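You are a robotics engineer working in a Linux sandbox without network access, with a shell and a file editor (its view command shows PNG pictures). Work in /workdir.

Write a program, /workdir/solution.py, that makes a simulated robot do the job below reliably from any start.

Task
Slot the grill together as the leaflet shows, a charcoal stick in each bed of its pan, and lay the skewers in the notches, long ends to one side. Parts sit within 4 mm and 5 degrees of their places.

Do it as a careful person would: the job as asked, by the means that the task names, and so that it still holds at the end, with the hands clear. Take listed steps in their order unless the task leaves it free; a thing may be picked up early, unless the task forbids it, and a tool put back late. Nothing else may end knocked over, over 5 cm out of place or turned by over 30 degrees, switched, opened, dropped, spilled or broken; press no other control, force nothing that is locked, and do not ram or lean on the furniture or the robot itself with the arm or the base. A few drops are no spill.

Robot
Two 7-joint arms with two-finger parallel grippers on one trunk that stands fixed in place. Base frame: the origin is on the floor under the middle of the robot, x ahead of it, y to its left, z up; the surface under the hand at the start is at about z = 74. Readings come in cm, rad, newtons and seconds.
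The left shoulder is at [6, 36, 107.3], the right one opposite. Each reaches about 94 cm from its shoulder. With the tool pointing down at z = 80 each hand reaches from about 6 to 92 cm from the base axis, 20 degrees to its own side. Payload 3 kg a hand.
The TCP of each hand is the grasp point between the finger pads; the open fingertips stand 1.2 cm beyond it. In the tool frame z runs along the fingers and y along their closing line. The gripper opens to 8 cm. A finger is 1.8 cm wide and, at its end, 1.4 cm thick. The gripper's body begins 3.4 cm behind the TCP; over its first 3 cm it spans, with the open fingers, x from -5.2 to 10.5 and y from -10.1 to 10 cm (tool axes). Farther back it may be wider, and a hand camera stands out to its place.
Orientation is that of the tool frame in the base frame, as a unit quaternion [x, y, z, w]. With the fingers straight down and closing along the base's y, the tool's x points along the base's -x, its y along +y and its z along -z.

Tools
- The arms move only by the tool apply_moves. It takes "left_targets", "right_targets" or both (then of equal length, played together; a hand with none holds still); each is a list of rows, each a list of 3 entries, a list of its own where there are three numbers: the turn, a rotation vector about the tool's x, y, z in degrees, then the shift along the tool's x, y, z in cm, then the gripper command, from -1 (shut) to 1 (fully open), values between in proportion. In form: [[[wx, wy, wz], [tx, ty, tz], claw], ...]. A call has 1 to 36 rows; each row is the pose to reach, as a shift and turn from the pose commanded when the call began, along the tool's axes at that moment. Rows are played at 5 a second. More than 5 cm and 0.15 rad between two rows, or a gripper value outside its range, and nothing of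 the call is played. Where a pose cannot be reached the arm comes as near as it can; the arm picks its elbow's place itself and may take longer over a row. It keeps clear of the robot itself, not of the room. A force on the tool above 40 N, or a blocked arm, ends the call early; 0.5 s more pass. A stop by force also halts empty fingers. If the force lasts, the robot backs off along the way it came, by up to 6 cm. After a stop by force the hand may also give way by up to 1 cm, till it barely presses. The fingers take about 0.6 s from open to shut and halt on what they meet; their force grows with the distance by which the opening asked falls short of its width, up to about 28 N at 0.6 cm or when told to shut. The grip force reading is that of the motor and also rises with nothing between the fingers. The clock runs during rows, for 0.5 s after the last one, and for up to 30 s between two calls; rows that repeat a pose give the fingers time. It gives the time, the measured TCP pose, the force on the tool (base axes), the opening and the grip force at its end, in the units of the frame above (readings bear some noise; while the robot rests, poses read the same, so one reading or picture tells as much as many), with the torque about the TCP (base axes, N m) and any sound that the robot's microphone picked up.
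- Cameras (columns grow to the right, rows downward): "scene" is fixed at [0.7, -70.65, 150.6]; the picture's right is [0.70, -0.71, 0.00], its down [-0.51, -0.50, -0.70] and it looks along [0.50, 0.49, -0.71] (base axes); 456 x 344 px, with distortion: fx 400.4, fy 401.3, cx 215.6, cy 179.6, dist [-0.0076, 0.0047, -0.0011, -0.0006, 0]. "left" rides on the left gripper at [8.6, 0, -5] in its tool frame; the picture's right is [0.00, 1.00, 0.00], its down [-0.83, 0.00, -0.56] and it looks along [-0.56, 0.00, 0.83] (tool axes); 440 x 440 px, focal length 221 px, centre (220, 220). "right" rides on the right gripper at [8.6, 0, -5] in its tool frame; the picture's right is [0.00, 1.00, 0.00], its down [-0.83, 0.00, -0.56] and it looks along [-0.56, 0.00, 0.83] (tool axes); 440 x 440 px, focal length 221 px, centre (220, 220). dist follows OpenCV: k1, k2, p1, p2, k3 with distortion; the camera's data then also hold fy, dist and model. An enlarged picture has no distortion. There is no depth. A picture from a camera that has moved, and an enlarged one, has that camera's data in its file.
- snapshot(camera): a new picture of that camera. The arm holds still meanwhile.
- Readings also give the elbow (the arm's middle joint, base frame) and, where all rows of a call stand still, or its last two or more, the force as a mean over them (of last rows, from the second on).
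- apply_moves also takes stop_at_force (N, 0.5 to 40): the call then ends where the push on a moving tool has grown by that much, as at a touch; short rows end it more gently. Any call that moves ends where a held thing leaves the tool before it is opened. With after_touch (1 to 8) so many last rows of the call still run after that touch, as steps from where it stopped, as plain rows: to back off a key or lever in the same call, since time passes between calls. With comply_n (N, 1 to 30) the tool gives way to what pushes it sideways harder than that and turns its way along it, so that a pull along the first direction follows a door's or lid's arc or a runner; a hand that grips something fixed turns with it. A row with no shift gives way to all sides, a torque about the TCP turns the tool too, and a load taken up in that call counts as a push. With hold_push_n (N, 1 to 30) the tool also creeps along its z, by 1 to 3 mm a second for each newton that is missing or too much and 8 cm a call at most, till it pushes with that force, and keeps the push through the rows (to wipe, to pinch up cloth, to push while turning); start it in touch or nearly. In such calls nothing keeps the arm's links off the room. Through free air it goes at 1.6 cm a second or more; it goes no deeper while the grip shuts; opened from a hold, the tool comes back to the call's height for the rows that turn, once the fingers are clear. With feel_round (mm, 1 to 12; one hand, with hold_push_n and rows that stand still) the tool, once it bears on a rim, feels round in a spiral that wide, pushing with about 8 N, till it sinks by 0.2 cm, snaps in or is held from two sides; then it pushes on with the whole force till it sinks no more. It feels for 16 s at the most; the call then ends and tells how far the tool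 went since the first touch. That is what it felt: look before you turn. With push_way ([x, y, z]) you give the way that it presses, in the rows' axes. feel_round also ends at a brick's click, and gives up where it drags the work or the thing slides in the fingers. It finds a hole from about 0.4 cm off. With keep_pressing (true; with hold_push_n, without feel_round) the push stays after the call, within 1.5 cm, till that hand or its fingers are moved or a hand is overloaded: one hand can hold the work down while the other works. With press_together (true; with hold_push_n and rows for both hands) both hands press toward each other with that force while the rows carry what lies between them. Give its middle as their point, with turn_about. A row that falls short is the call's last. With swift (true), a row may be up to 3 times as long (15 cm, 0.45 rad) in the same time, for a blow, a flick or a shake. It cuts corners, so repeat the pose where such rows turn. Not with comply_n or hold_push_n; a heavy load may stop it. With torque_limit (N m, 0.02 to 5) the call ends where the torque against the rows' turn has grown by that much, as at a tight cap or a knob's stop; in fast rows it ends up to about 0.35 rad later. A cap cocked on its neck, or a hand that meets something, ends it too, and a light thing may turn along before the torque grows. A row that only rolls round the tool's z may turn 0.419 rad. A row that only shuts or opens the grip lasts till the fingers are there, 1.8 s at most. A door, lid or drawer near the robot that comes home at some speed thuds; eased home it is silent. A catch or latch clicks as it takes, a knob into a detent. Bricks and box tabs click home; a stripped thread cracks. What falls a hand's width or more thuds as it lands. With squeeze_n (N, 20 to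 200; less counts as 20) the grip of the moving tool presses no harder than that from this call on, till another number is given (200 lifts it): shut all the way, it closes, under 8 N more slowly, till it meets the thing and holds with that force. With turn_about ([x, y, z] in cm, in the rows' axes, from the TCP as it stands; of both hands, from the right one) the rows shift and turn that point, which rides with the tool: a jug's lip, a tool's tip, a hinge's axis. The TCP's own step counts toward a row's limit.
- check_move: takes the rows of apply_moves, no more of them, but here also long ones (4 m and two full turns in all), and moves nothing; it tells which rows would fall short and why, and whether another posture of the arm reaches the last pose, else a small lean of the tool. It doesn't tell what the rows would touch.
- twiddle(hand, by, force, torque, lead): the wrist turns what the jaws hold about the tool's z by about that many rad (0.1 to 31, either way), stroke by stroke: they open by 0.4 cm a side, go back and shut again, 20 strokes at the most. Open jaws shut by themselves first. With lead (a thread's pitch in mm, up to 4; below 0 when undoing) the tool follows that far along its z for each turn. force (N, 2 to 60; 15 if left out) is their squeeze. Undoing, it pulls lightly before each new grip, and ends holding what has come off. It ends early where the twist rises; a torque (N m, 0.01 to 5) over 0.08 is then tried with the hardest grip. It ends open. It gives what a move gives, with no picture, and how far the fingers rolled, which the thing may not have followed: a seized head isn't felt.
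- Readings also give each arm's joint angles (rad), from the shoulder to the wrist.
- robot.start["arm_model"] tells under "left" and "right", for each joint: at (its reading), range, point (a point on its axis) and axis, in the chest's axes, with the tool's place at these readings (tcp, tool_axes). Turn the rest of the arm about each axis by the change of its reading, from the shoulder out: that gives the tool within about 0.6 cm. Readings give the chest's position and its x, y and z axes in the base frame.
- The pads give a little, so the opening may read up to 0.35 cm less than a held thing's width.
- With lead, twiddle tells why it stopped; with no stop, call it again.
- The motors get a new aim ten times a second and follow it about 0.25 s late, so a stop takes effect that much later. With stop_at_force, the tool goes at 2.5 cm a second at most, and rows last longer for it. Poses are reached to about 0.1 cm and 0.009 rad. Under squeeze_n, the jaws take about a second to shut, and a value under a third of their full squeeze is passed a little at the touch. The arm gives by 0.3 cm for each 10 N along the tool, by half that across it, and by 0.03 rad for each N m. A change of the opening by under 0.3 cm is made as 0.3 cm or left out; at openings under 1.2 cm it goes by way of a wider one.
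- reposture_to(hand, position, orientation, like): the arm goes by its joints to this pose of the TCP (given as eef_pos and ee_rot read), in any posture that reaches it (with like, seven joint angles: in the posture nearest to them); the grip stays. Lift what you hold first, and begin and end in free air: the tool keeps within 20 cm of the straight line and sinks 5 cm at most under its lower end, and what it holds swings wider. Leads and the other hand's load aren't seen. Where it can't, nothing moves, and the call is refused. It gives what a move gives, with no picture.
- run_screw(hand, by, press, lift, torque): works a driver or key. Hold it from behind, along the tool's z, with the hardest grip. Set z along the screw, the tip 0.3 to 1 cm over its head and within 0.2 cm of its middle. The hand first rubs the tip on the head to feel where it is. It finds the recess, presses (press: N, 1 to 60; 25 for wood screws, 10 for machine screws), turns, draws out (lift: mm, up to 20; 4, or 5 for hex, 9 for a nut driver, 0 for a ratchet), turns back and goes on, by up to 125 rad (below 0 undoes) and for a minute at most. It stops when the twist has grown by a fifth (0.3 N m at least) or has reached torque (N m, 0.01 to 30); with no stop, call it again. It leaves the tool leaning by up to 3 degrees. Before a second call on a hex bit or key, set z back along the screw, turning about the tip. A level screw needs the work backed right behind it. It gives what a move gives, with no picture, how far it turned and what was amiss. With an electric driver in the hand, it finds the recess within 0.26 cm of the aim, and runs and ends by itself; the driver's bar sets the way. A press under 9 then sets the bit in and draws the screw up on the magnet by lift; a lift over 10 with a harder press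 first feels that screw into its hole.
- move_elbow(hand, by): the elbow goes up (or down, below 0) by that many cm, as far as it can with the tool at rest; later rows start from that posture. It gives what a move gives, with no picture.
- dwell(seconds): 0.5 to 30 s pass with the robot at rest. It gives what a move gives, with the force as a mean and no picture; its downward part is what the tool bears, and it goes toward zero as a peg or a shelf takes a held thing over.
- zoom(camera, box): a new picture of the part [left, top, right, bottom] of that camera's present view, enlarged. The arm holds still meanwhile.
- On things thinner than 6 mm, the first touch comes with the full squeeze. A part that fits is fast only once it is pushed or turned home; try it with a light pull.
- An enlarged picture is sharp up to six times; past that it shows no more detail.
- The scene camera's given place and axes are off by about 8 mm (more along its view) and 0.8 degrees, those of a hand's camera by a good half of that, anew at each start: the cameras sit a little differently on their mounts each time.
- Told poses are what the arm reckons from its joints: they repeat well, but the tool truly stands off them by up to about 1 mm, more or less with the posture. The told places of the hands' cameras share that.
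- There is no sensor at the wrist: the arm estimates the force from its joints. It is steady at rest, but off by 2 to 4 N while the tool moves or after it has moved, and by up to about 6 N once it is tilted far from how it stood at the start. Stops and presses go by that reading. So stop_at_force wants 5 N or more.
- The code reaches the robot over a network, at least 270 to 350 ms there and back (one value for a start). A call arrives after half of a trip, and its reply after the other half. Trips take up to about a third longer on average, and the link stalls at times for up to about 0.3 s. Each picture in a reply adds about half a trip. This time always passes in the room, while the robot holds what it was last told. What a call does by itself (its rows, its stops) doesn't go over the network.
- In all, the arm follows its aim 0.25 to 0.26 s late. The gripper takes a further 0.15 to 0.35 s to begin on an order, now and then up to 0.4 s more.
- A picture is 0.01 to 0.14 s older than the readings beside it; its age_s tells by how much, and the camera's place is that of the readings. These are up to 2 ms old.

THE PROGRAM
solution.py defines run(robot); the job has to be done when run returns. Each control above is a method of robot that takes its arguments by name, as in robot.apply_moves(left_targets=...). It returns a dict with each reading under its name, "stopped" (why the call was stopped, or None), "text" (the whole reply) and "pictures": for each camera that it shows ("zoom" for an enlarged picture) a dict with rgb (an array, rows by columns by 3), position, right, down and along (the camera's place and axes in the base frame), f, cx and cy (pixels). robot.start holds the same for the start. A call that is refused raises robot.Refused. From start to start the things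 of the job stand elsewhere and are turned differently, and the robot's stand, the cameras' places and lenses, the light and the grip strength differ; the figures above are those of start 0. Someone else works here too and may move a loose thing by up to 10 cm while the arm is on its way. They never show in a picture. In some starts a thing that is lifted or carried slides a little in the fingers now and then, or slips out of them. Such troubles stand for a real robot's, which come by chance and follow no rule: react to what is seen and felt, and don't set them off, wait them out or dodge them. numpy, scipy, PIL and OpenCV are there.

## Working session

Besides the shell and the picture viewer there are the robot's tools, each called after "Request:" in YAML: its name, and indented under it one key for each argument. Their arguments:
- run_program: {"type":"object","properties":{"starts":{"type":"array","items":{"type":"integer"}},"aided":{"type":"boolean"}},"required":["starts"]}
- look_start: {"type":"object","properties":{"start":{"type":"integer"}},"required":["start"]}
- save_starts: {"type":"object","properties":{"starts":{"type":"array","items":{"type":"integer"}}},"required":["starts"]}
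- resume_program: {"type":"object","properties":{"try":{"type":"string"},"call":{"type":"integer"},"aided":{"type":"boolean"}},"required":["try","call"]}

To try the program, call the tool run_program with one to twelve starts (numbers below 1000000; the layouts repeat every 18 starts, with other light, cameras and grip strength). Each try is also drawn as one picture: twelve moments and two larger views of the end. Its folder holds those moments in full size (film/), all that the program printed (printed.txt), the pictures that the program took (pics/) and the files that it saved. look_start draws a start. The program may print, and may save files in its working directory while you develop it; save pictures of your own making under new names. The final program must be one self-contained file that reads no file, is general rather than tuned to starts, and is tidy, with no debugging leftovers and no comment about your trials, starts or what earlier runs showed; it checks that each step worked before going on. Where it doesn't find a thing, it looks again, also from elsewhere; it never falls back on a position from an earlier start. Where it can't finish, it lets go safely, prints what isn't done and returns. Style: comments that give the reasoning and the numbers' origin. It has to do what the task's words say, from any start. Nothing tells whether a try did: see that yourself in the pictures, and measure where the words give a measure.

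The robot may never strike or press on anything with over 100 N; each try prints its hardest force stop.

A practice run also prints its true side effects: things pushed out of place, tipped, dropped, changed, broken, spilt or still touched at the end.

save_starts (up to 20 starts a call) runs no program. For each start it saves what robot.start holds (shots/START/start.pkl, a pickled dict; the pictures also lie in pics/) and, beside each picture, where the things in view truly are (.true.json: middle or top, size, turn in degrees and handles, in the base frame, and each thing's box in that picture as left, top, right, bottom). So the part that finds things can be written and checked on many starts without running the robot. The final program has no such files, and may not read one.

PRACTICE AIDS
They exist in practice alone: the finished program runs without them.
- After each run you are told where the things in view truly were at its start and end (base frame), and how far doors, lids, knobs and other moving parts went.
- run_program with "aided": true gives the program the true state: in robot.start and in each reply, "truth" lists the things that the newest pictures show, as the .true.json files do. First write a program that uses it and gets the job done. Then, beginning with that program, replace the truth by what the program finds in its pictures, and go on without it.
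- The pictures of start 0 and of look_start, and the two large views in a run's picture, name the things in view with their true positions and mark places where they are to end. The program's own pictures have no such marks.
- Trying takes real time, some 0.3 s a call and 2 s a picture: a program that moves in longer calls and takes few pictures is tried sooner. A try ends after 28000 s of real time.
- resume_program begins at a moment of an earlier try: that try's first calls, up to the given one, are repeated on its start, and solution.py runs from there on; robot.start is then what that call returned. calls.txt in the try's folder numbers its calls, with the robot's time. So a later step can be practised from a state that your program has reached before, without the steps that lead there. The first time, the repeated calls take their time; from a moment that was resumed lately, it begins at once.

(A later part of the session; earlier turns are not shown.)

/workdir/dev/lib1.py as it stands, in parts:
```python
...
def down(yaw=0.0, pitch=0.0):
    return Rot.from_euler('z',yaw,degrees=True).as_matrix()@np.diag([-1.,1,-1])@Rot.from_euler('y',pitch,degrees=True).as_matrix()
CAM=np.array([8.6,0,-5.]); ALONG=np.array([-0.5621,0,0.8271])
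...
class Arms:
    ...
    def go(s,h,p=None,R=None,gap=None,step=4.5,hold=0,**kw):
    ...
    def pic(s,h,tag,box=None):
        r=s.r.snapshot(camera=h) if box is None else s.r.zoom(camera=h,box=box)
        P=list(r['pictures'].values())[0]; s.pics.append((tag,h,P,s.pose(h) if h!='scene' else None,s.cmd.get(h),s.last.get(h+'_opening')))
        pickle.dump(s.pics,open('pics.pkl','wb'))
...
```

```bash
cd /workdir; sed -n 150,400p dev/tab.txt | grep -v "pork skewer.*76.1\]" | cut -c1-110; cat dev/fitall.py dev/fitbase.py dev/show.py dev/mont.py
```

```text
== start 9 L [51.2, 25.85, 100.25] R [47.84, -8.17, 105.96] cam [ 40.39 -55.63 162.04] chest [-0.01, -0.01, 10
    charcoal pan [56.8, 4.4, 75.2] [27.6, 8.0, 2.4] -70.0 0 
    charcoal stick [64.8, 44.7, 75.5] [3.5, 6.6, 3.0] -134.0 0 
    charcoal stick [68.5, 55.9, 75.5] [3.5, 6.6, 3.0] -87.0 0 
    charcoal stick [85.4, 26.7, 75.5] [3.5, 6.6, 3.0] 38.0 0 
    charcoal stick [86.4, 43.7, 75.5] [3.5, 6.6, 3.0] -148.0 0 
    grill base [75.5, 5.0, 76.0] [30.0, 15.0, 4.0] -90.0 0 
    grill end plate [63.4, 24.7, 79.8] [0.3, 12.0, 10.0] -97.0 0 
    grill end plate [63.8, 28.7, 79.8] [0.3, 12.0, 10.0] -97.0 0 
    notched side plate [64.3, 32.7, 78.6] [29.0, 0.3, 7.6] -7.0 0 
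    notched side plate [64.8, 36.6, 78.6] [29.0, 0.3, 7.6] -7.0 0 
== start 10 L [54.29, 23.6, 98.41] R [50.57, -23.35, 102.99] cam [  5.67 -71.11 153.42] chest [-0.02, 0.01, 10
    charcoal pan [47.2, -5.9, 75.2] [27.6, 8.0, 2.4] -87.0 0 
    charcoal stick [43.3, 12.6, 75.5] [3.5, 6.6, 3.0] -109.0 0 
    charcoal stick [44.8, 21.7, 75.5] [3.5, 6.6, 3.0] 124.0 0 
    charcoal stick [53.7, 36.6, 75.5] [3.5, 6.6, 3.0] 133.0 0 
    charcoal stick [79.9, 32.8, 75.5] [3.5, 6.6, 3.0] 177.0 0 
    grill base [63.6, -10.2, 76.0] [30.0, 15.0, 4.0] -85.0 0 
    grill end plate [68.0, 10.2, 79.8] [0.3, 12.0, 10.0] -94.0 0 
    grill end plate [68.3, 14.2, 79.8] [0.3, 12.0, 10.0] -94.0 0 
    notched side plate [68.6, 18.2, 78.6] [29.0, 0.3, 7.6] -4.0 0 
    notched side plate [68.9, 22.2, 78.6] [29.0, 0.3, 7.6] -4.0 0 
    pork skewer [42.7, -40.7, 75.1] [2.2, 18.7, 2.2] -174.0 0 
    pork skewer [79.7, -14.4, 75.1] [2.2, 18.7, 2.2] -173.0 0 
== start 11 L [57.96, 30.11, 99.6] R [60.44, -14.36, 100.91] cam [  9.83 -65.78 144.42] chest [0.01, -0.0, 107
    charcoal pan [40.0, 0.6, 75.2] [27.6, 8.0, 2.4] 80.0 0 
    charcoal stick [33.8, 41.1, 75.5] [3.5, 6.6, 3.0] 134.0 0 
    charcoal stick [42.8, 38.3, 75.5] [3.5, 6.6, 3.0] 110.0 0 
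    charcoal stick [53.1, 38.5, 75.5] [3.5, 6.6, 3.0] 99.0 0 
    charcoal stick [66.2, 44.2, 75.5] [3.5, 6.6, 3.0] -118.0 0 
    grill base [58.1, -1.1, 76.0] [30.0, 15.0, 4.0] -85.0 0 
    grill end plate [55.0, 22.7, 79.8] [0.3, 12.0, 10.0] -89.0 0 
    grill end plate [55.1, 18.7, 79.8] [0.3, 12.0, 10.0] -89.0 0 
    notched side plate [54.9, 26.7, 78.6] [29.0, 0.3, 7.6] 1.0 0 
    notched side plate [54.9, 30.7, 78.6] [29.0, 0.3, 7.6] 1.0 0 
    pork skewer [31.3, -24.7, 75.1] [2.2, 18.7, 2.2] -1.0 0 
== start 12 L [54.03, 41.45, 109.36] R [60.97, -13.02, 102.04] cam [ -1.23  68.   147.45] chest [-0.01, 0.0, 1
    charcoal pan [39.9, 6.8, 75.2] [27.6, 8.0, 2.4] -87.0 0 
    charcoal stick [36.1, 47.6, 75.5] [3.5, 6.6, 3.0] -116.0 0 
    charcoal stick [52.8, 49.8, 75.5] [3.5, 6.6, 3.0] 85.0 0 
    charcoal stick [68.7, 50.4, 75.5] [3.5, 6.6, 3.0] 95.0 0 
    charcoal stick [73.7, 25.5, 75.5] [3.5, 6.6, 3.0] 76.0 0 
    grill base [55.5, 2.5, 76.0] [30.0, 15.0, 4.0] -88.0 0 
    grill end plate [44.4, 26.2, 79.8] [0.3, 12.0, 10.0] -93.0 0 
    grill end plate [44.6, 30.2, 79.8] [0.3, 12.0, 10.0] -93.0 0 
    notched side plate [44.8, 34.2, 78.6] [29.0, 0.3, 7.6] -3.0 0 
    notched side plate [45.0, 38.2, 78.6] [29.0, 0.3, 7.6] -3.0 0 
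    pork skewer [30.3, -29.7, 75.1] [2.2, 18.7, 2.2] 4.0 180 
== start 13 L [52.87, 10.4, 104.09] R [48.73, -36.46, 106.66] cam [ 10.86 -76.01 151.42] chest [-0.01, -0.01, 
    charcoal pan [49.0, -15.0, 75.2] [27.6, 8.0, 2.4] -90.0 0 
    charcoal stick [45.2, 25.1, 75.5] [3.5, 6.6, 3.0] -51.0 0 
    charcoal stick [60.3, 32.9, 75.5] [3.5, 6.6, 3.0] 77.0 0 
    charcoal stick [71.2, 5.2, 75.5] [3.5, 6.6, 3.0] 12.0 0 
    charcoal stick [74.7, 32.0, 75.5] [3.5, 6.6, 3.0] -116.0 0 
    grill base [65.5, -15.0, 76.0] [30.0, 15.0, 4.0] -90.0 0 
    grill end plate [60.0, 6.0, 79.8] [0.3, 12.0, 10.0] -90.0 0 
    grill end plate [60.0, 10.0, 79.8] [0.3, 12.0, 10.0] -90.0 0 
    notched side plate [60.0, 14.0, 78.6] [29.0, 0.3, 7.6] 0.0 0 
    notched side plate [60.0, 18.0, 78.6] [29.0, 0.3, 7.6] 0.0 0 
    pork skewer [40.1, -42.9, 75.1] [2.2, 18.7, 2.2] 20.0 180 
== start 14 L [59.24, 23.52, 105.57] R [46.81, -23.14, 99.64] cam [  12.7  -108.9   168.02] chest [-0.01, 0.02
    charcoal pan [39.0, -9.7, 75.2] [27.6, 8.0, 2.4] -89.0 0 
    charcoal stick [32.0, 33.7, 75.5] [3.5, 6.6, 3.0] 89.0 0 
    charcoal stick [35.3, 12.6, 75.5] [3.5, 6.6, 3.0] -146.0 0 
    charcoal stick [51.7, 34.6, 75.5] [3.5, 6.6, 3.0] 47.0 0 
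    charcoal stick [72.1, 27.1, 75.5] [3.5, 6.6, 3.0] -33.0 0 
    grill base [54.1, -11.2, 76.0] [30.0, 15.0, 4.0] -91.0 0 
    grill end plate [49.0, 10.4, 79.8] [0.3, 12.0, 10.0] -90.0 0 
    grill end plate [49.0, 14.4, 79.8] [0.3, 12.0, 10.0] -90.0 0 
    notched side plate [49.0, 18.4, 78.6] [29.0, 0.3, 7.6] 0.0 0 
    notched side plate [49.0, 22.4, 78.6] [29.0, 0.3, 7.6] 0.0 0 
    pork skewer [67.6, -28.5, 75.1] [2.2, 18.7, 2.2] 176.0 0 
== start 15 L [44.74, 27.07, 107.93] R [58.39, -13.91, 98.6] cam [ 22.12  75.94 195.55] chest [0.0, 0.01, 107.
    charcoal pan [55.7, 0.4, 75.2] [27.6, 8.0, 2.4] -106.0 0 
    charcoal stick [58.2, 43.8, 75.5] [3.5, 6.6, 3.0] 65.0 0 
    charcoal stick [88.3, 47.8, 75.5] [3.5, 6.6, 3.0] -2.0 0 
    charcoal stick [92.6, 18.0, 75.5] [3.5, 6.6, 3.0] 123.0 0 
    charcoal stick [93.6, 36.2, 75.5] [3.5, 6.6, 3.0] 133.0 0 
    grill base [73.3, 1.8, 76.0] [30.0, 15.0, 4.0] -94.0 0 
    grill end plate [67.3, 21.9, 79.8] [0.3, 12.0, 10.0] -94.0 0 
    grill end plate [67.6, 25.9, 79.8] [0.3, 12.0, 10.0] -94.0 0 
    notched side plate [67.9, 29.9, 78.6] [29.0, 0.3, 7.6] -4.0 0 
    notched side plate [68.2, 33.9, 78.6] [29.0, 0.3, 7.6] -4.0 0 
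== start 16 L [49.87, 20.63, 99.07] R [47.67, -25.94, 103.11] cam [ 48.57 -83.08 142.85] chest [0.01, -0.0, 10
    charcoal pan [47.2, -7.7, 75.2] [27.6, 8.0, 2.4] 97.0 0 
    charcoal stick [58.5, 36.0, 75.5] [3.5, 6.6, 3.0] 73.0 0 
    charcoal stick [71.1, 33.7, 75.5] [3.5, 6.6, 3.0] 45.0 0 
    charcoal stick [80.0, 32.8, 75.5] [3.5, 6.6, 3.0] 97.0 0 
    charcoal stick [85.8, 3.5, 75.5] [3.5, 6.6, 3.0] 86.0 0 
    grill base [69.2, -6.7, 76.0] [30.0, 15.0, 4.0] -88.0 0 
    grill end plate [56.8, 12.7, 79.8] [0.3, 12.0, 10.0] -91.0 0 
    grill end plate [56.8, 16.7, 79.8] [0.3, 12.0, 10.0] -91.0 0 
    notched side plate [56.9, 20.7, 78.6] [29.0, 0.3, 7.6] -1.0 0 
    notched side plate [56.9, 24.7, 78.6] [29.0, 0.3, 7.6] -1.0 0 
    pork skewer [40.6, -36.5, 75.3] [2.2, 18.7, 2.2] 74.0 90 
== start 17 L [60.2, 25.43, 101.43] R [61.45, -26.39, 104.89] cam [ 28.06 -77.67 147.51] chest [-0.0, 0.01, 10
    charcoal pan [62.3, -18.9, 75.2] [27.6, 8.0, 2.4] 172.0 0 
    charcoal stick [47.9, -4.6, 75.5] [3.5, 6.6, 3.0] -21.0 0 
    charcoal stick [64.8, 38.6, 75.5] [3.5, 6.6, 3.0] 154.0 0 
    charcoal stick [72.4, 15.7, 75.5] [3.5, 6.6, 3.0] 117.0 0 
    charcoal stick [84.6, 16.8, 75.5] [3.5, 6.6, 3.0] 55.0 0 
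    grill base [74.2, -0.3, 76.0] [30.0, 15.0, 4.0] -174.0 0 
    grill end plate [59.3, 19.3, 79.8] [0.3, 12.0, 10.0] -89.0 0 
    grill end plate [59.4, 15.3, 79.8] [0.3, 12.0, 10.0] -89.0 0 
    notched side plate [59.1, 27.3, 78.6] [29.0, 0.3, 7.6] 1.0 0 
    notched side plate [59.2, 23.3, 78.6] [29.0, 0.3, 7.6] 1.0 0 
    pork skewer [40.8, -41.2, 75.1] [2.2, 18.7, 2.2] 13.0 45 
import sys; sys.path.insert(0,'/workdir/dev')
from edg import *
exec(open('dev/fitbase.py').read().split('sets=[]')[0].split('import pickle')[1])
D.update({'hb': 1.62, 'sx': 10.54, 'sy': 6.51, 'by': 7.4, 'zr': 4, 'r1': 10.94, 'r2': 12.11, 'r3': 12.93, 'r4': 14.07, 'yr': 5.88, 'zb': 4, 'y1': 6.33, 'y2': 7.06})
a=np.radians(34.2)
RM=np.array([[0,1,0],[-np.cos(a),0,-np.sin(a)],[-np.sin(a),0,np.cos(a)]]).T
# finger edges: x, y outward from the pad's face, z
FE=np.array([[(.9,.08,-.48),(1.03,.68,-.56)],   # pad side, lower edge
 [(1.05,.77,-.45),(1.0,.79,.8)],                # pad / finger
 [(.8,.1,1.1),(.95,.7,1.0)],                    # pad tip
 [(1.06,1.23,-.45),(1.06,1.24,.75)],            # finger's back
 [(-.72,.08,-.54),(-.68,.58,-.58)],             # pad underside far edge
 [(1.06,1.33,-.74),(1.05,2.27,-2.02)],          # shaft outer
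 [(-.7,.7,-.68),(-.95,1.2,-1.45)],              # shaft inner far
 [(1.05,2.37,-2.25),(1.05,2.35,-3.0)],          # root outer
 ])
PALM=np.array([1.5,-3.37])
def fmodel(fe,palm,op):
    E=[[(p[0],s*(p[1]+op/2),p[2]) for p in e] for s in (1,-1) for e in fe]
    E.append([(palm[0],-5,palm[1]),(palm[0],5,palm[1])])
    return sample(E,[8]*(2*len(fe))+[40])
sets=[]
for run in ('runs/005_start4','runs/005_start12'):
    fs=sorted(glob.glob(run+'/pics/*.png'))[3:]
    for h,o in (('left',0),('right',16)):
        F=[Pic(f) for f in fs[o+1:o+7]]
        for P in F: P.R0=RM; P.p0=np.array([8.6,0,-5.])
        sets.append(dict(run=run,h=h,P=[Pic(f) for f in fs[o+7:o+16]],F=F,k=len(sets)//2,m=np.load(f'{run}/mount_{h}.npy')))
OPI=[0,0,0,0,1,2]; OP=np.array([8.,3,0])

SIG=np.array([.35,.35,.35,.006,.006,.006])
def coarse(S):
    m=np.zeros(6)
    for reach in (70,25):
        Js=[];gs=[]
        for P,oi in zip(S['F'],OPI):
            if P.f>800: continue
            P.set(m); X,T=fmodel(FE,PALM,OP[oi]); uv=P.proj(X); ok=((uv>0)&(uv<440)).all(1); X,T=X[ok],T[ok]
            uv,n,s,g=profiles(P,X,T,reach); J=[]
            for i in range(6): P.set(m+np.eye(6)[i]*1e-4); J.append(((P.proj(X)-uv)*n).sum(1)/1e-4)
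            Js.append(np.array(J).T); gs.append(g)
        d,sc=anneal(np.vstack(Js),s,np.vstack(gs),SIG*(1 if reach>30 else .5)); m=m+d
    return m,sc
def fitf(S,m,reaches):
    for reach in reaches:
        obs=[]
        for P,oi in zip(S['F'],OPI):
            P.set(m); X,T=fmodel(FE,PALM,OP[oi]); tg,n,ok=search(P,X,T,reach*P.f/540,minw=3); obs.append((P,X[ok],tg[ok],n[ok]))
        def f(m):
            for o in obs:o[0].set(m)
            return np.concatenate([((P.proj(X)-tg)*n).sum(1) for P,X,tg,n in obs])
        m,r,e=irls(f,m,np.zeros(6),SIG,max(.5,reach/5),2)
    return m,np.median(abs(r))
if os.path.exists('dev/finger2.npy'):
    v=np.load('dev/finger2.npy'); FE=v[:-2].reshape(-1,2,3); PALM=v[-2:]
for S in sets:
    m,sc=coarse(S); m,e=fitf(S,m,(6,4,3)); print('init',m[:3].round(3),np.degrees(m[3:]).round(3),sc,e); S['m']=m
def world(X,p): return X@Rz(p[2]).T+[p[0],p[1],74]
x=np.r_[54.97,-3.46,-83.12,55.6,2.56,-87.98,np.concatenate([S['m'] for S in sets]),[D[k] for k in names],FE.ravel(),PALM,np.tile(OP,4)]; x0=x.copy()
i1=30+len(names); i2=i1+FE.size; i3=i2+2
sig=np.r_[np.full(len(names),.3),np.full(FE.size+2,.15),np.tile([.005,.02,.005],4)]
def setup(x):
    X,T=sample(model(dict(zip(names,x[30:i1]))),CN)
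    for i,S in enumerate(sets):
        for P in S['P']+S['F']: P.set(x[6+6*i:12+6*i])
    return X,T,[[fmodel(x[i1:i2].reshape(-1,2,3),x[i2:i3],op) for op in x[i3+3*i:i3+3*i+3]] for i in range(4)]
for it,reach in enumerate([8,6,6,5,5,4,3,2.5,2,2]):
    X,T,FM=setup(x); obs=[]; fo=[]
    for i,S in enumerate(sets):
        p=x[3*S['k']:3*S['k']+3]
        for P in S['P']:
            cam=(P.p-[p[0],p[1],74])@Rz(p[2]); vis=~hidden(X,cam,SOL)
            if reach>4: vis&=abs(X[:,0])<10.7
            tg,n,ok=search(P,world(X,p),T@Rz(p[2]).T,reach); ok&=vis
            obs.append((S['k'],P,ok,tg[ok],n[ok]))
        for P,oi in zip(S['F'],OPI):
            tg,n,ok=search(P,*FM[i][oi],reach*1.5*P.f/540,minw=3); fo.append((i,oi,P,ok,tg[ok],n[ok]))
    def f(xx):
        X,_,FM=setup(xx)
        W=[world(X,xx[3*k:3*k+3]) for k in (0,1)]
        return np.concatenate([((P.proj(W[k][ok])-tg)*n).sum(1)*.6 for k,P,ok,tg,n in obs]+[((P.proj(FM[i][oi][0][ok])-tg)*n).sum(1) for i,oi,P,ok,tg,n in fo])
    x,r,err=irls(f,x,x0,np.r_[np.ones(6),np.tile(SIG,4),sig*.2],max(.4,reach/5),1)
    nf=sum(len(o[4]) for o in fo); print(reach,len(r),np.median(abs(r[:-nf])).round(3),np.median(abs(r[-nf:])).round(3))
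print(x[:6].round(2)); print({k:float(round(v,2)) for k,v in zip(names,x[30:])})
FE=x[i1:i2].reshape(-1,2,3); PALM=x[i2:i3]; print(FE.round(3).tolist(),PALM.round(3),x[i3:].round(3))
np.save('dev/finger2.npy',x[i1:i3])
X,T,FM=setup(x)
ims=[draw(sets[1]['P'][1],world(X,x[:3]),k=1.5),draw(sets[1]['F'][0],FM[1][0][0],k=1.5),draw(sets[2]['F'][4],FM[2][1][0],k=1.5),draw(sets[3]['F'][5],FM[3][2][0],k=1.5)]
Image.fromarray(np.vstack([np.hstack(ims[:2]),np.hstack(ims[2:])])).save('pics/a.png')
for i,S in enumerate(sets):
    m=x[6+6*i:12+6*i]; print(S['run'],S['h'],m[:3].round(3),np.degrees(m[3:]).round(3)); np.save(f"{S['run']}/mount_{S['h']}.npy",m)
    m,e=fitf(S,m,(3,2)); print('      fingers alone',m[:3].round(3),np.degrees(m[3:]).round(3),e)
import sys; sys.path.insert(0,'/workdir/dev')
from edg import *
import pickle
D=dict(hb=1.5,sx=10.62,sy=6.65,by=7.5,zr=3.8,r1=10.92,r2=11.97,r3=12.92,r4=14.0,yr=5.95,zb=4.0,b1=10.9,b2=14.0,y1=6.3,y2=7.1,s1=12.26,s2=12.64,zs=3.3)
names=list(D)
def model(d):
    E=[]
    for s in (1,-1):
        E+=[((-9.5,s*d['sy'],d['hb']),(9.5,s*d['sy'],d['hb'])),((-9.5,s*d['by'],d['hb']),(9.5,s*d['by'],d['hb'])),((s*d['sx'],-6,d['hb']),(s*d['sx'],6,d['hb']))]
        for k in ('r1','r2','r3','r4'): E.append(((s*d[k],-5.5,d['zr']),(s*d[k],5.5,d['zr'])))
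        for t in (1,-1):
            for k in ('y1','y2'): E.append(((s*11.2,t*d[k],d['zb']),(s*13.8,t*d[k],d['zb'])))
            E+=[((s*11.1,t*d['yr'],d['zr']),(s*11.8,t*d['yr'],d['zr'])),((s*13.1,t*d['yr'],d['zr']),(s*13.8,t*d['yr'],d['zr']))]
    return E
CN=[max(2,int(np.linalg.norm(np.subtract(a,b))/.4)) for a,b in model(D)]
SOL=[planes(box([-15,15],[-7.5,7.5],[0,1.3]))]+[planes(box([s*10.8,s*14.1],[-7.1,7.1],[1,3.6])) for s in (1,-1)]
sets=[]
for run,pose in (('runs/005_start4',[54.9,-3.5,-83]),('runs/005_start12',[55.5,2.5,-88])):
    fs=sorted(glob.glob(run+'/pics/*.png'))[3:]
    for h,sl in (('left',slice(7,16)),('right',slice(23,32))):
        sets.append(dict(run=run,h=h,P=[Pic(f) for f in fs[sl]],k=len(sets)//2))
poses=np.array([[54.9,-3.5,-83],[55.5,2.5,-88]]); 
def world(X,p): return X@Rz(p[2]).T+[p[0],p[1],74]
x=np.r_[poses.ravel(),np.zeros(24),[D[k] for k in names]]; x0=x.copy()
def setup(x):
    d=dict(zip(names,x[30:])); X,T=sample(model(d),CN)
    for i,S in enumerate(sets):
        for P in S['P']: P.set(x[6+6*i:12+6*i])
    return X,T
for it,(reach,free) in enumerate([(16,0),(14,0),(10,0),(8,0),(6,0),(4,0),(4,1),(3,1),(2.5,1),(2,1),(2,1)]):
    X,T=setup(x); obs=[]
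    for S in sets:
        p=x[3*S['k']:3*S['k']+3]
        for P in S['P']:
            cam=(P.p-[p[0],p[1],74])@Rz(p[2]); vis=~hidden(X,cam,SOL)
            if reach>5: vis&=abs(X[:,0])<10.7
            tg,n,ok=search(P,world(X,p),T@Rz(p[2]).T,reach); ok&=vis
            obs.append((S['k'],P,ok,tg[ok],n[ok]))
    nf=len(x) if free else 30
    def f(y):
        xx=np.r_[y,x[nf:]]; X,_=setup(xx)
        W=[world(X,xx[3*k:3*k+3]) for k in (0,1)]
        return np.concatenate([((P.proj(W[k][ok])-tg)*n).sum(1) for k,P,ok,tg,n in obs]+[(xx[30:]-x0[30:])*3])
    s=least_squares(f,x[:nf],loss='cauchy',f_scale=max(.6,reach/5),x_scale='jac',max_nfev=12); x[:nf]=s.x
    print(reach,len(s.fun),np.median(abs(s.fun)).round(3))
print(x[:6].round(2)); print({k:float(round(v,2)) for k,v in zip(names,x[30:])})
X,T=setup(x)
for i,S in enumerate(sets):
    m=x[6+6*i:12+6*i]; print(S['run'],S['h'],m[:3].round(3),np.degrees(m[3:]).round(3)); np.save(f"{S['run']}/mount_{S['h']}.npy",m)
ims=[draw(P,world(X,x[:3]),k=1.5) for P in (sets[0]['P'][0],sets[0]['P'][2],sets[1]['P'][1],sets[1]['P'][5])]
Image.fromarray(np.vstack([np.hstack(ims[:2]),np.hstack(ims[2:])])).save('pics/a.png')
import sys,pickle,numpy as np,cv2
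from PIL import Image
run,out,cols=sys.argv[1:4]; cols=int(cols); tags=sys.argv[4:]
L=pickle.load(open(run+'/pics.pkl','rb')); ims=[]
for t in tags:
    for e in L:
        if e[0]==t:
            im=(255*(e[2]['rgb']/255.)**.75).astype(np.uint8); cv2.putText(im,t,(5,15),0,.5,(255,0,255),1); ims.append(Image.fromarray(im))
W=Image.new('RGB',(440*cols,440*((len(ims)+cols-1)//cols)))
for k,i in enumerate(ims): W.paste(i,(440*(k%cols),440*(k//cols)))
W.save(out)
import sys,glob
from PIL import Image
out=sys.argv[1]; cols=int(sys.argv[2]); fs=sys.argv[3:]
ims=[Image.open(f).convert('RGB') for f in fs]
w=max(i.width for i in ims); h=max(i.height for i in ims)
W=Image.new('RGB',(w*cols,h*((len(ims)+cols-1)//cols)))
for k,i in enumerate(ims): W.paste(i,(w*(k%cols),h*(k//cols)))
W.save(out)
```

```bash
cd /workdir; python -c "
import pickle,numpy as np
s=pickle.load(open('shots/0/start.pkl','rb'))
print(s.keys())
import pprint
pprint.pprint(s['arm_model'],width=170,compact=True)
print(s['text'][:1500])
for k,v in s['pictures'].items(): print(k,{a:(b if a!='rgb' else b.shape) for a,b in v.items()})
"; cat solution.py | tail -30; ls runs/006_start13 runs/006_start13/pics | head -30
```

```text
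dict_keys(['stopped', 'text', 'time', 'left_eef_pos', 'left_ee_rot', 'left_contact_force', 'left_torque', 'left_opening', 'left_gripper_force', 'left_joint angles', 'left_elbow', 'right_eef_pos', 'right_ee_rot', 'right_contact_force', 'right_torque', 'right_opening', 'right_gripper_force', 'right_joint angles', 'right_elbow', 'chest position', 'chest axes', 'pictures', 'arm_model'])
{'left': {'at': [0.42743, 0.54088, 0.04276, 1.46032, -0.02304, 1.13987, 0.47264],
          'axis': [[0.0, 0.0, -1.0], [0.4145, 0.91, 0.0], [-0.4686, 0.2135, -0.8573], [0.4475, 0.894, -0.022], [-0.8087, 0.4151, 0.4167], [0.4562, 0.8899, -0.001],
                   [-0.0005, 0.0014, 1.0]],
          'point': [[6.0, 36.0, 0.0], [6.0, 36.0, 0.0], [20.81, 29.25, 27.09], [27.09, 26.0, 22.85], [61.29, 8.67, 14.34], [61.29, 8.67, 14.34], [69.13, 4.64, 3.65]],
          'range': [[-2.86234, 2.86234], [-1.72788, 1.72788], [-2.86234, 2.86234], [0.10472, 3.03687], [-2.86234, 2.86234], [-0.57596, 3.12414], [-3.64774, 2.07694]],
          'slides': [False, False, False, False, False, False, False],
          'tcp': [69.14, 4.63, -6.35],
          'tool_axes': [[-1.0, 0.0011, -0.0005], [0.0011, 1.0, -0.0014], [0.0005, -0.0014, -1.0]]},
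 'right': {'at': [0.01344, -0.20193, -0.00314, 2.44119, -0.00122, 0.90251, 0.0103],
           'axis': [[0.0, 0.0, 1.0], [-0.0134, 0.9999, 0.0], [-0.2005, -0.0027, 0.9797], [-0.0104, 0.9999, 0.0006], [0.7848, 0.0086, -0.6198], [-0.0111, 0.9999, -0.0003],
                    [-0.0001, -0.0003, -1.0]],
           'point': [[6.0, -36.0, 0.0], [6.0, -36.0, 0.0], [-0.34, -36.08, 30.96], [7.75, -36.0, 32.61], [42.99, -35.62, 15.29], [42.99, -35.62, 15.29],
                     [51.79, -35.53, 4.59]],
           'range': [[-2.86234, 2.86234], [-1.72788, 1.72788], [-2.86234, 2.86234], [0.10472, 3.03687], [-2.86234, 2.86234], [-0.57596, 3.12414], [-3.64774, 2.07694]],
           'slides': [False, False, False, False, False, False, False],
           'tcp': [51.79, -35.53, -5.41],
           'tool_axes': [[-1.0, -0.0008, 0.0001], [-0.0008, 1.0, -0.0003], [-0.0001, -0.0003, -1.0]]}}
time: 0.0
left_eef_pos: [69.14, 4.65, 100.96]
left_ee_rot: [0.0, 1.0, -0.001, 0.0]
left_contact_force: [0.0, 0.0, 0.0]
left_torque: [0.0, 0.0, 0.0]
left_opening: 8.01
left_gripper_force: 0.0
left_joint angles: [0.428, 0.541, 0.044, 1.461, -0.023, 1.14, 0.473]
left_elbow: [27.1, 26.01, 130.1]
right_eef_pos: [51.79, -35.51, 101.9]
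right_ee_rot: [-0.001, 1.0, 0.0, 0.0]
right_contact_force: [0.0, 0.0, 0.0]
right_torque: [0.0, 0.0, 0.0]
right_opening: 8.01
right_gripper_force: 0.0
right_joint angles: [0.014, -0.202, -0.003, 2.442, -0.002, 0.902, 0.01]
right_elbow: [7.8, -36.01, 139.9]
chest position: [0.01, 0.01, 107.29]
chest axes: [[1.0, 0.0004, 0.0], [-0.0004, 1.0, 0.0], [0.0, 0.0, 1.0]]
scene {'position': array([  0.7 , -70.65, 150.6 ]), 'right': array([ 0.7014, -0.7128,  0.    ]), 'down': array([-0.5077, -0.4995, -0.702 ]), 'along': array([ 0.5004,  0.4923, -0.7122]), 'f': 400.4, 'cx': 215.6, 'cy': 179.6, 'fy': 401.3, 'dist': array([-0.0076,  0.0047, -0.0011, -0.0006,  0.    ]), 'model': 'radial', 'age_s': 0.109, 'rgb': (344, 456, 3)}
right {'position': array([ 43.17, -35.59, 106.99]), 'right': array([-0.0011,  1.    , -0.0014]), 'down': array([0.8271, 0.0018, 0.5621]), 'along': array([ 5.621e-01, -4.000e-04, -8.271e-01]), 'f': 221.4, 'cx': 220.0, 'cy': 220.0, 'age_s': 0.048, 'rgb': (440, 440, 3)}
left {'position': array([ 60.48,   4.65, 105.95]), 'right': array([ 4.0e-04,  1.0e+00, -2.2e-03]), 'down': array([0.8268, 0.0009, 0.5626]), 'along': array([ 0.5626, -0.002 , -0.8268]), 'f': 221.4, 'cx': 220.0, 'cy': 220.0, 'age_s': 0.054, 'rgb': (440, 440, 3)}
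    A.go(h,[p[0],p[1],84],down(yaw),gap=gap)
    A.go(h,p+[0,0,1],stop_at_force=8,step=1)
    A.go(h,p-[0,0,.4],stop_at_force=5,step=.1)
    A.up(h,.12)
    A.go(h,gap=0,hold=3)
    q=A.cmd[h][0].copy()
    A.up(h,1.5,step=.3,hold=3); A.pic('left',tag,B(160))
    A.up(h,5,step=1,hold=4); A.pic('left',tag,B(160)); A.pic(h,tag)
    if A.last[h+'_opening']>.05:
        A.go(h,A.cmd[h][0]+[-8,0,0]); A.go(h,A.cmd[h][0]+[8,0,0],hold=5); A.pic('left',tag,B(160))
    A.go(h,q,stop_at_force=8,step=.5)
    A.go(h,gap=gap,hold=2); A.up(h,6,step=2)
def run(robot):
    A=Arms(robot)
    A.go('left',[45,25,100],down(-90))
    A.look('left',[48,-15,79],40,-90,-35)
    h='right'
    trial(A,h,[48.7+.3,-15,75.6],0,3.6,'ridge')
    trial(A,h,[45.05,-12.1,75.6],-90,2,'bed')
    trial(A,h,[45.05,-15,76.3],-90,2,'mid')
    A.go('left',[45,45,105],down(0))
    # slide the base
    A.go(h,[65.5,-27.5,86],down(0),gap=5); A.go(h,[65.5,-27.5,77.1],stop_at_force=8,step=1); A.go(h,gap=0,hold=3)
    A.go(h,[69.5,-27.5,77.1],step=.5,hold=3)
    A.go(h,[69.5,-30,77.1],step=.5,hold=3)
    A.up(h,2,step=.3,hold=3); A.pic('scene','base')
    A.go(h,[75,-27,79.1],down(35),step=.5,hold=3);  A.pic('scene','base')
    A.up(h,-2,step=.3,stop_at_force=8)
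    A.go(h,gap=5,hold=3); A.up(h,10)
    A.look(h,[62,-15,75],35,0,20); A.pic(h,'base')
runs/006_start13:
calls.txt
film
film.png
log.txt
pics
pics.pkl
printed.txt
solution.py

runs/006_start13/pics:
000_left.json
000_left.png
000_right.json
000_right.png
000_scene.json
000_scene.png
002_zoom.json
002_zoom.png
003_zoom.json
003_zoom.png
006_zoom.json
006_zoom.png
007_zoom.json
007_zoom.png
008_zoom.json
008_zoom.png
010_zoom.json
010_zoom.png
014_right.json
```

View /workdir/start0/pics/000_scene.png

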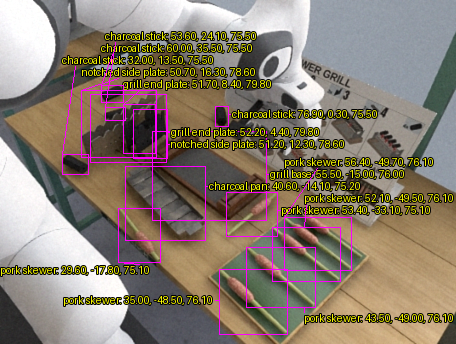

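```bash
cd /workdir; df -h . | tail -1; cat dev/lib1.py > solution.py; cat >> solution.py <<'E'
def at(A,h,cam,yaw,pitch,**kw):
    R=down(yaw,pitch); A.go(h,np.array(cam)-R@CAM,R,**kw)
def run(robot):
    A=Arms(robot)
    A.go('right',[50,-45,108])
    for h,s in (('left',1),('right',-1)):
        at(A,h,[44,s*30,117],0,15)
        A.pic(h,'A'+h[0]); A.pic(h,'f8a'+h[0],[0,260,180,440]); A.pic(h,'f8b'+h[0],[260,260,440,440])
        at(A,h,[70,s*28,117],0,15,gap=0,hold=2)
        A.pic(h,'B'+h[0]); A.pic(h,'f0'+h[0],[130,260,310,440])
        at(A,h,[52,s*2,117],0,20,gap=8)
        A.pic(h,'C'+h[0])
        at(A,h,[40,s*50,112],-s*45,5)
        A.pic(h,'D'+h[0])
E
```

```text
/dev/vda        252G  1.5G   80G   2% /
```

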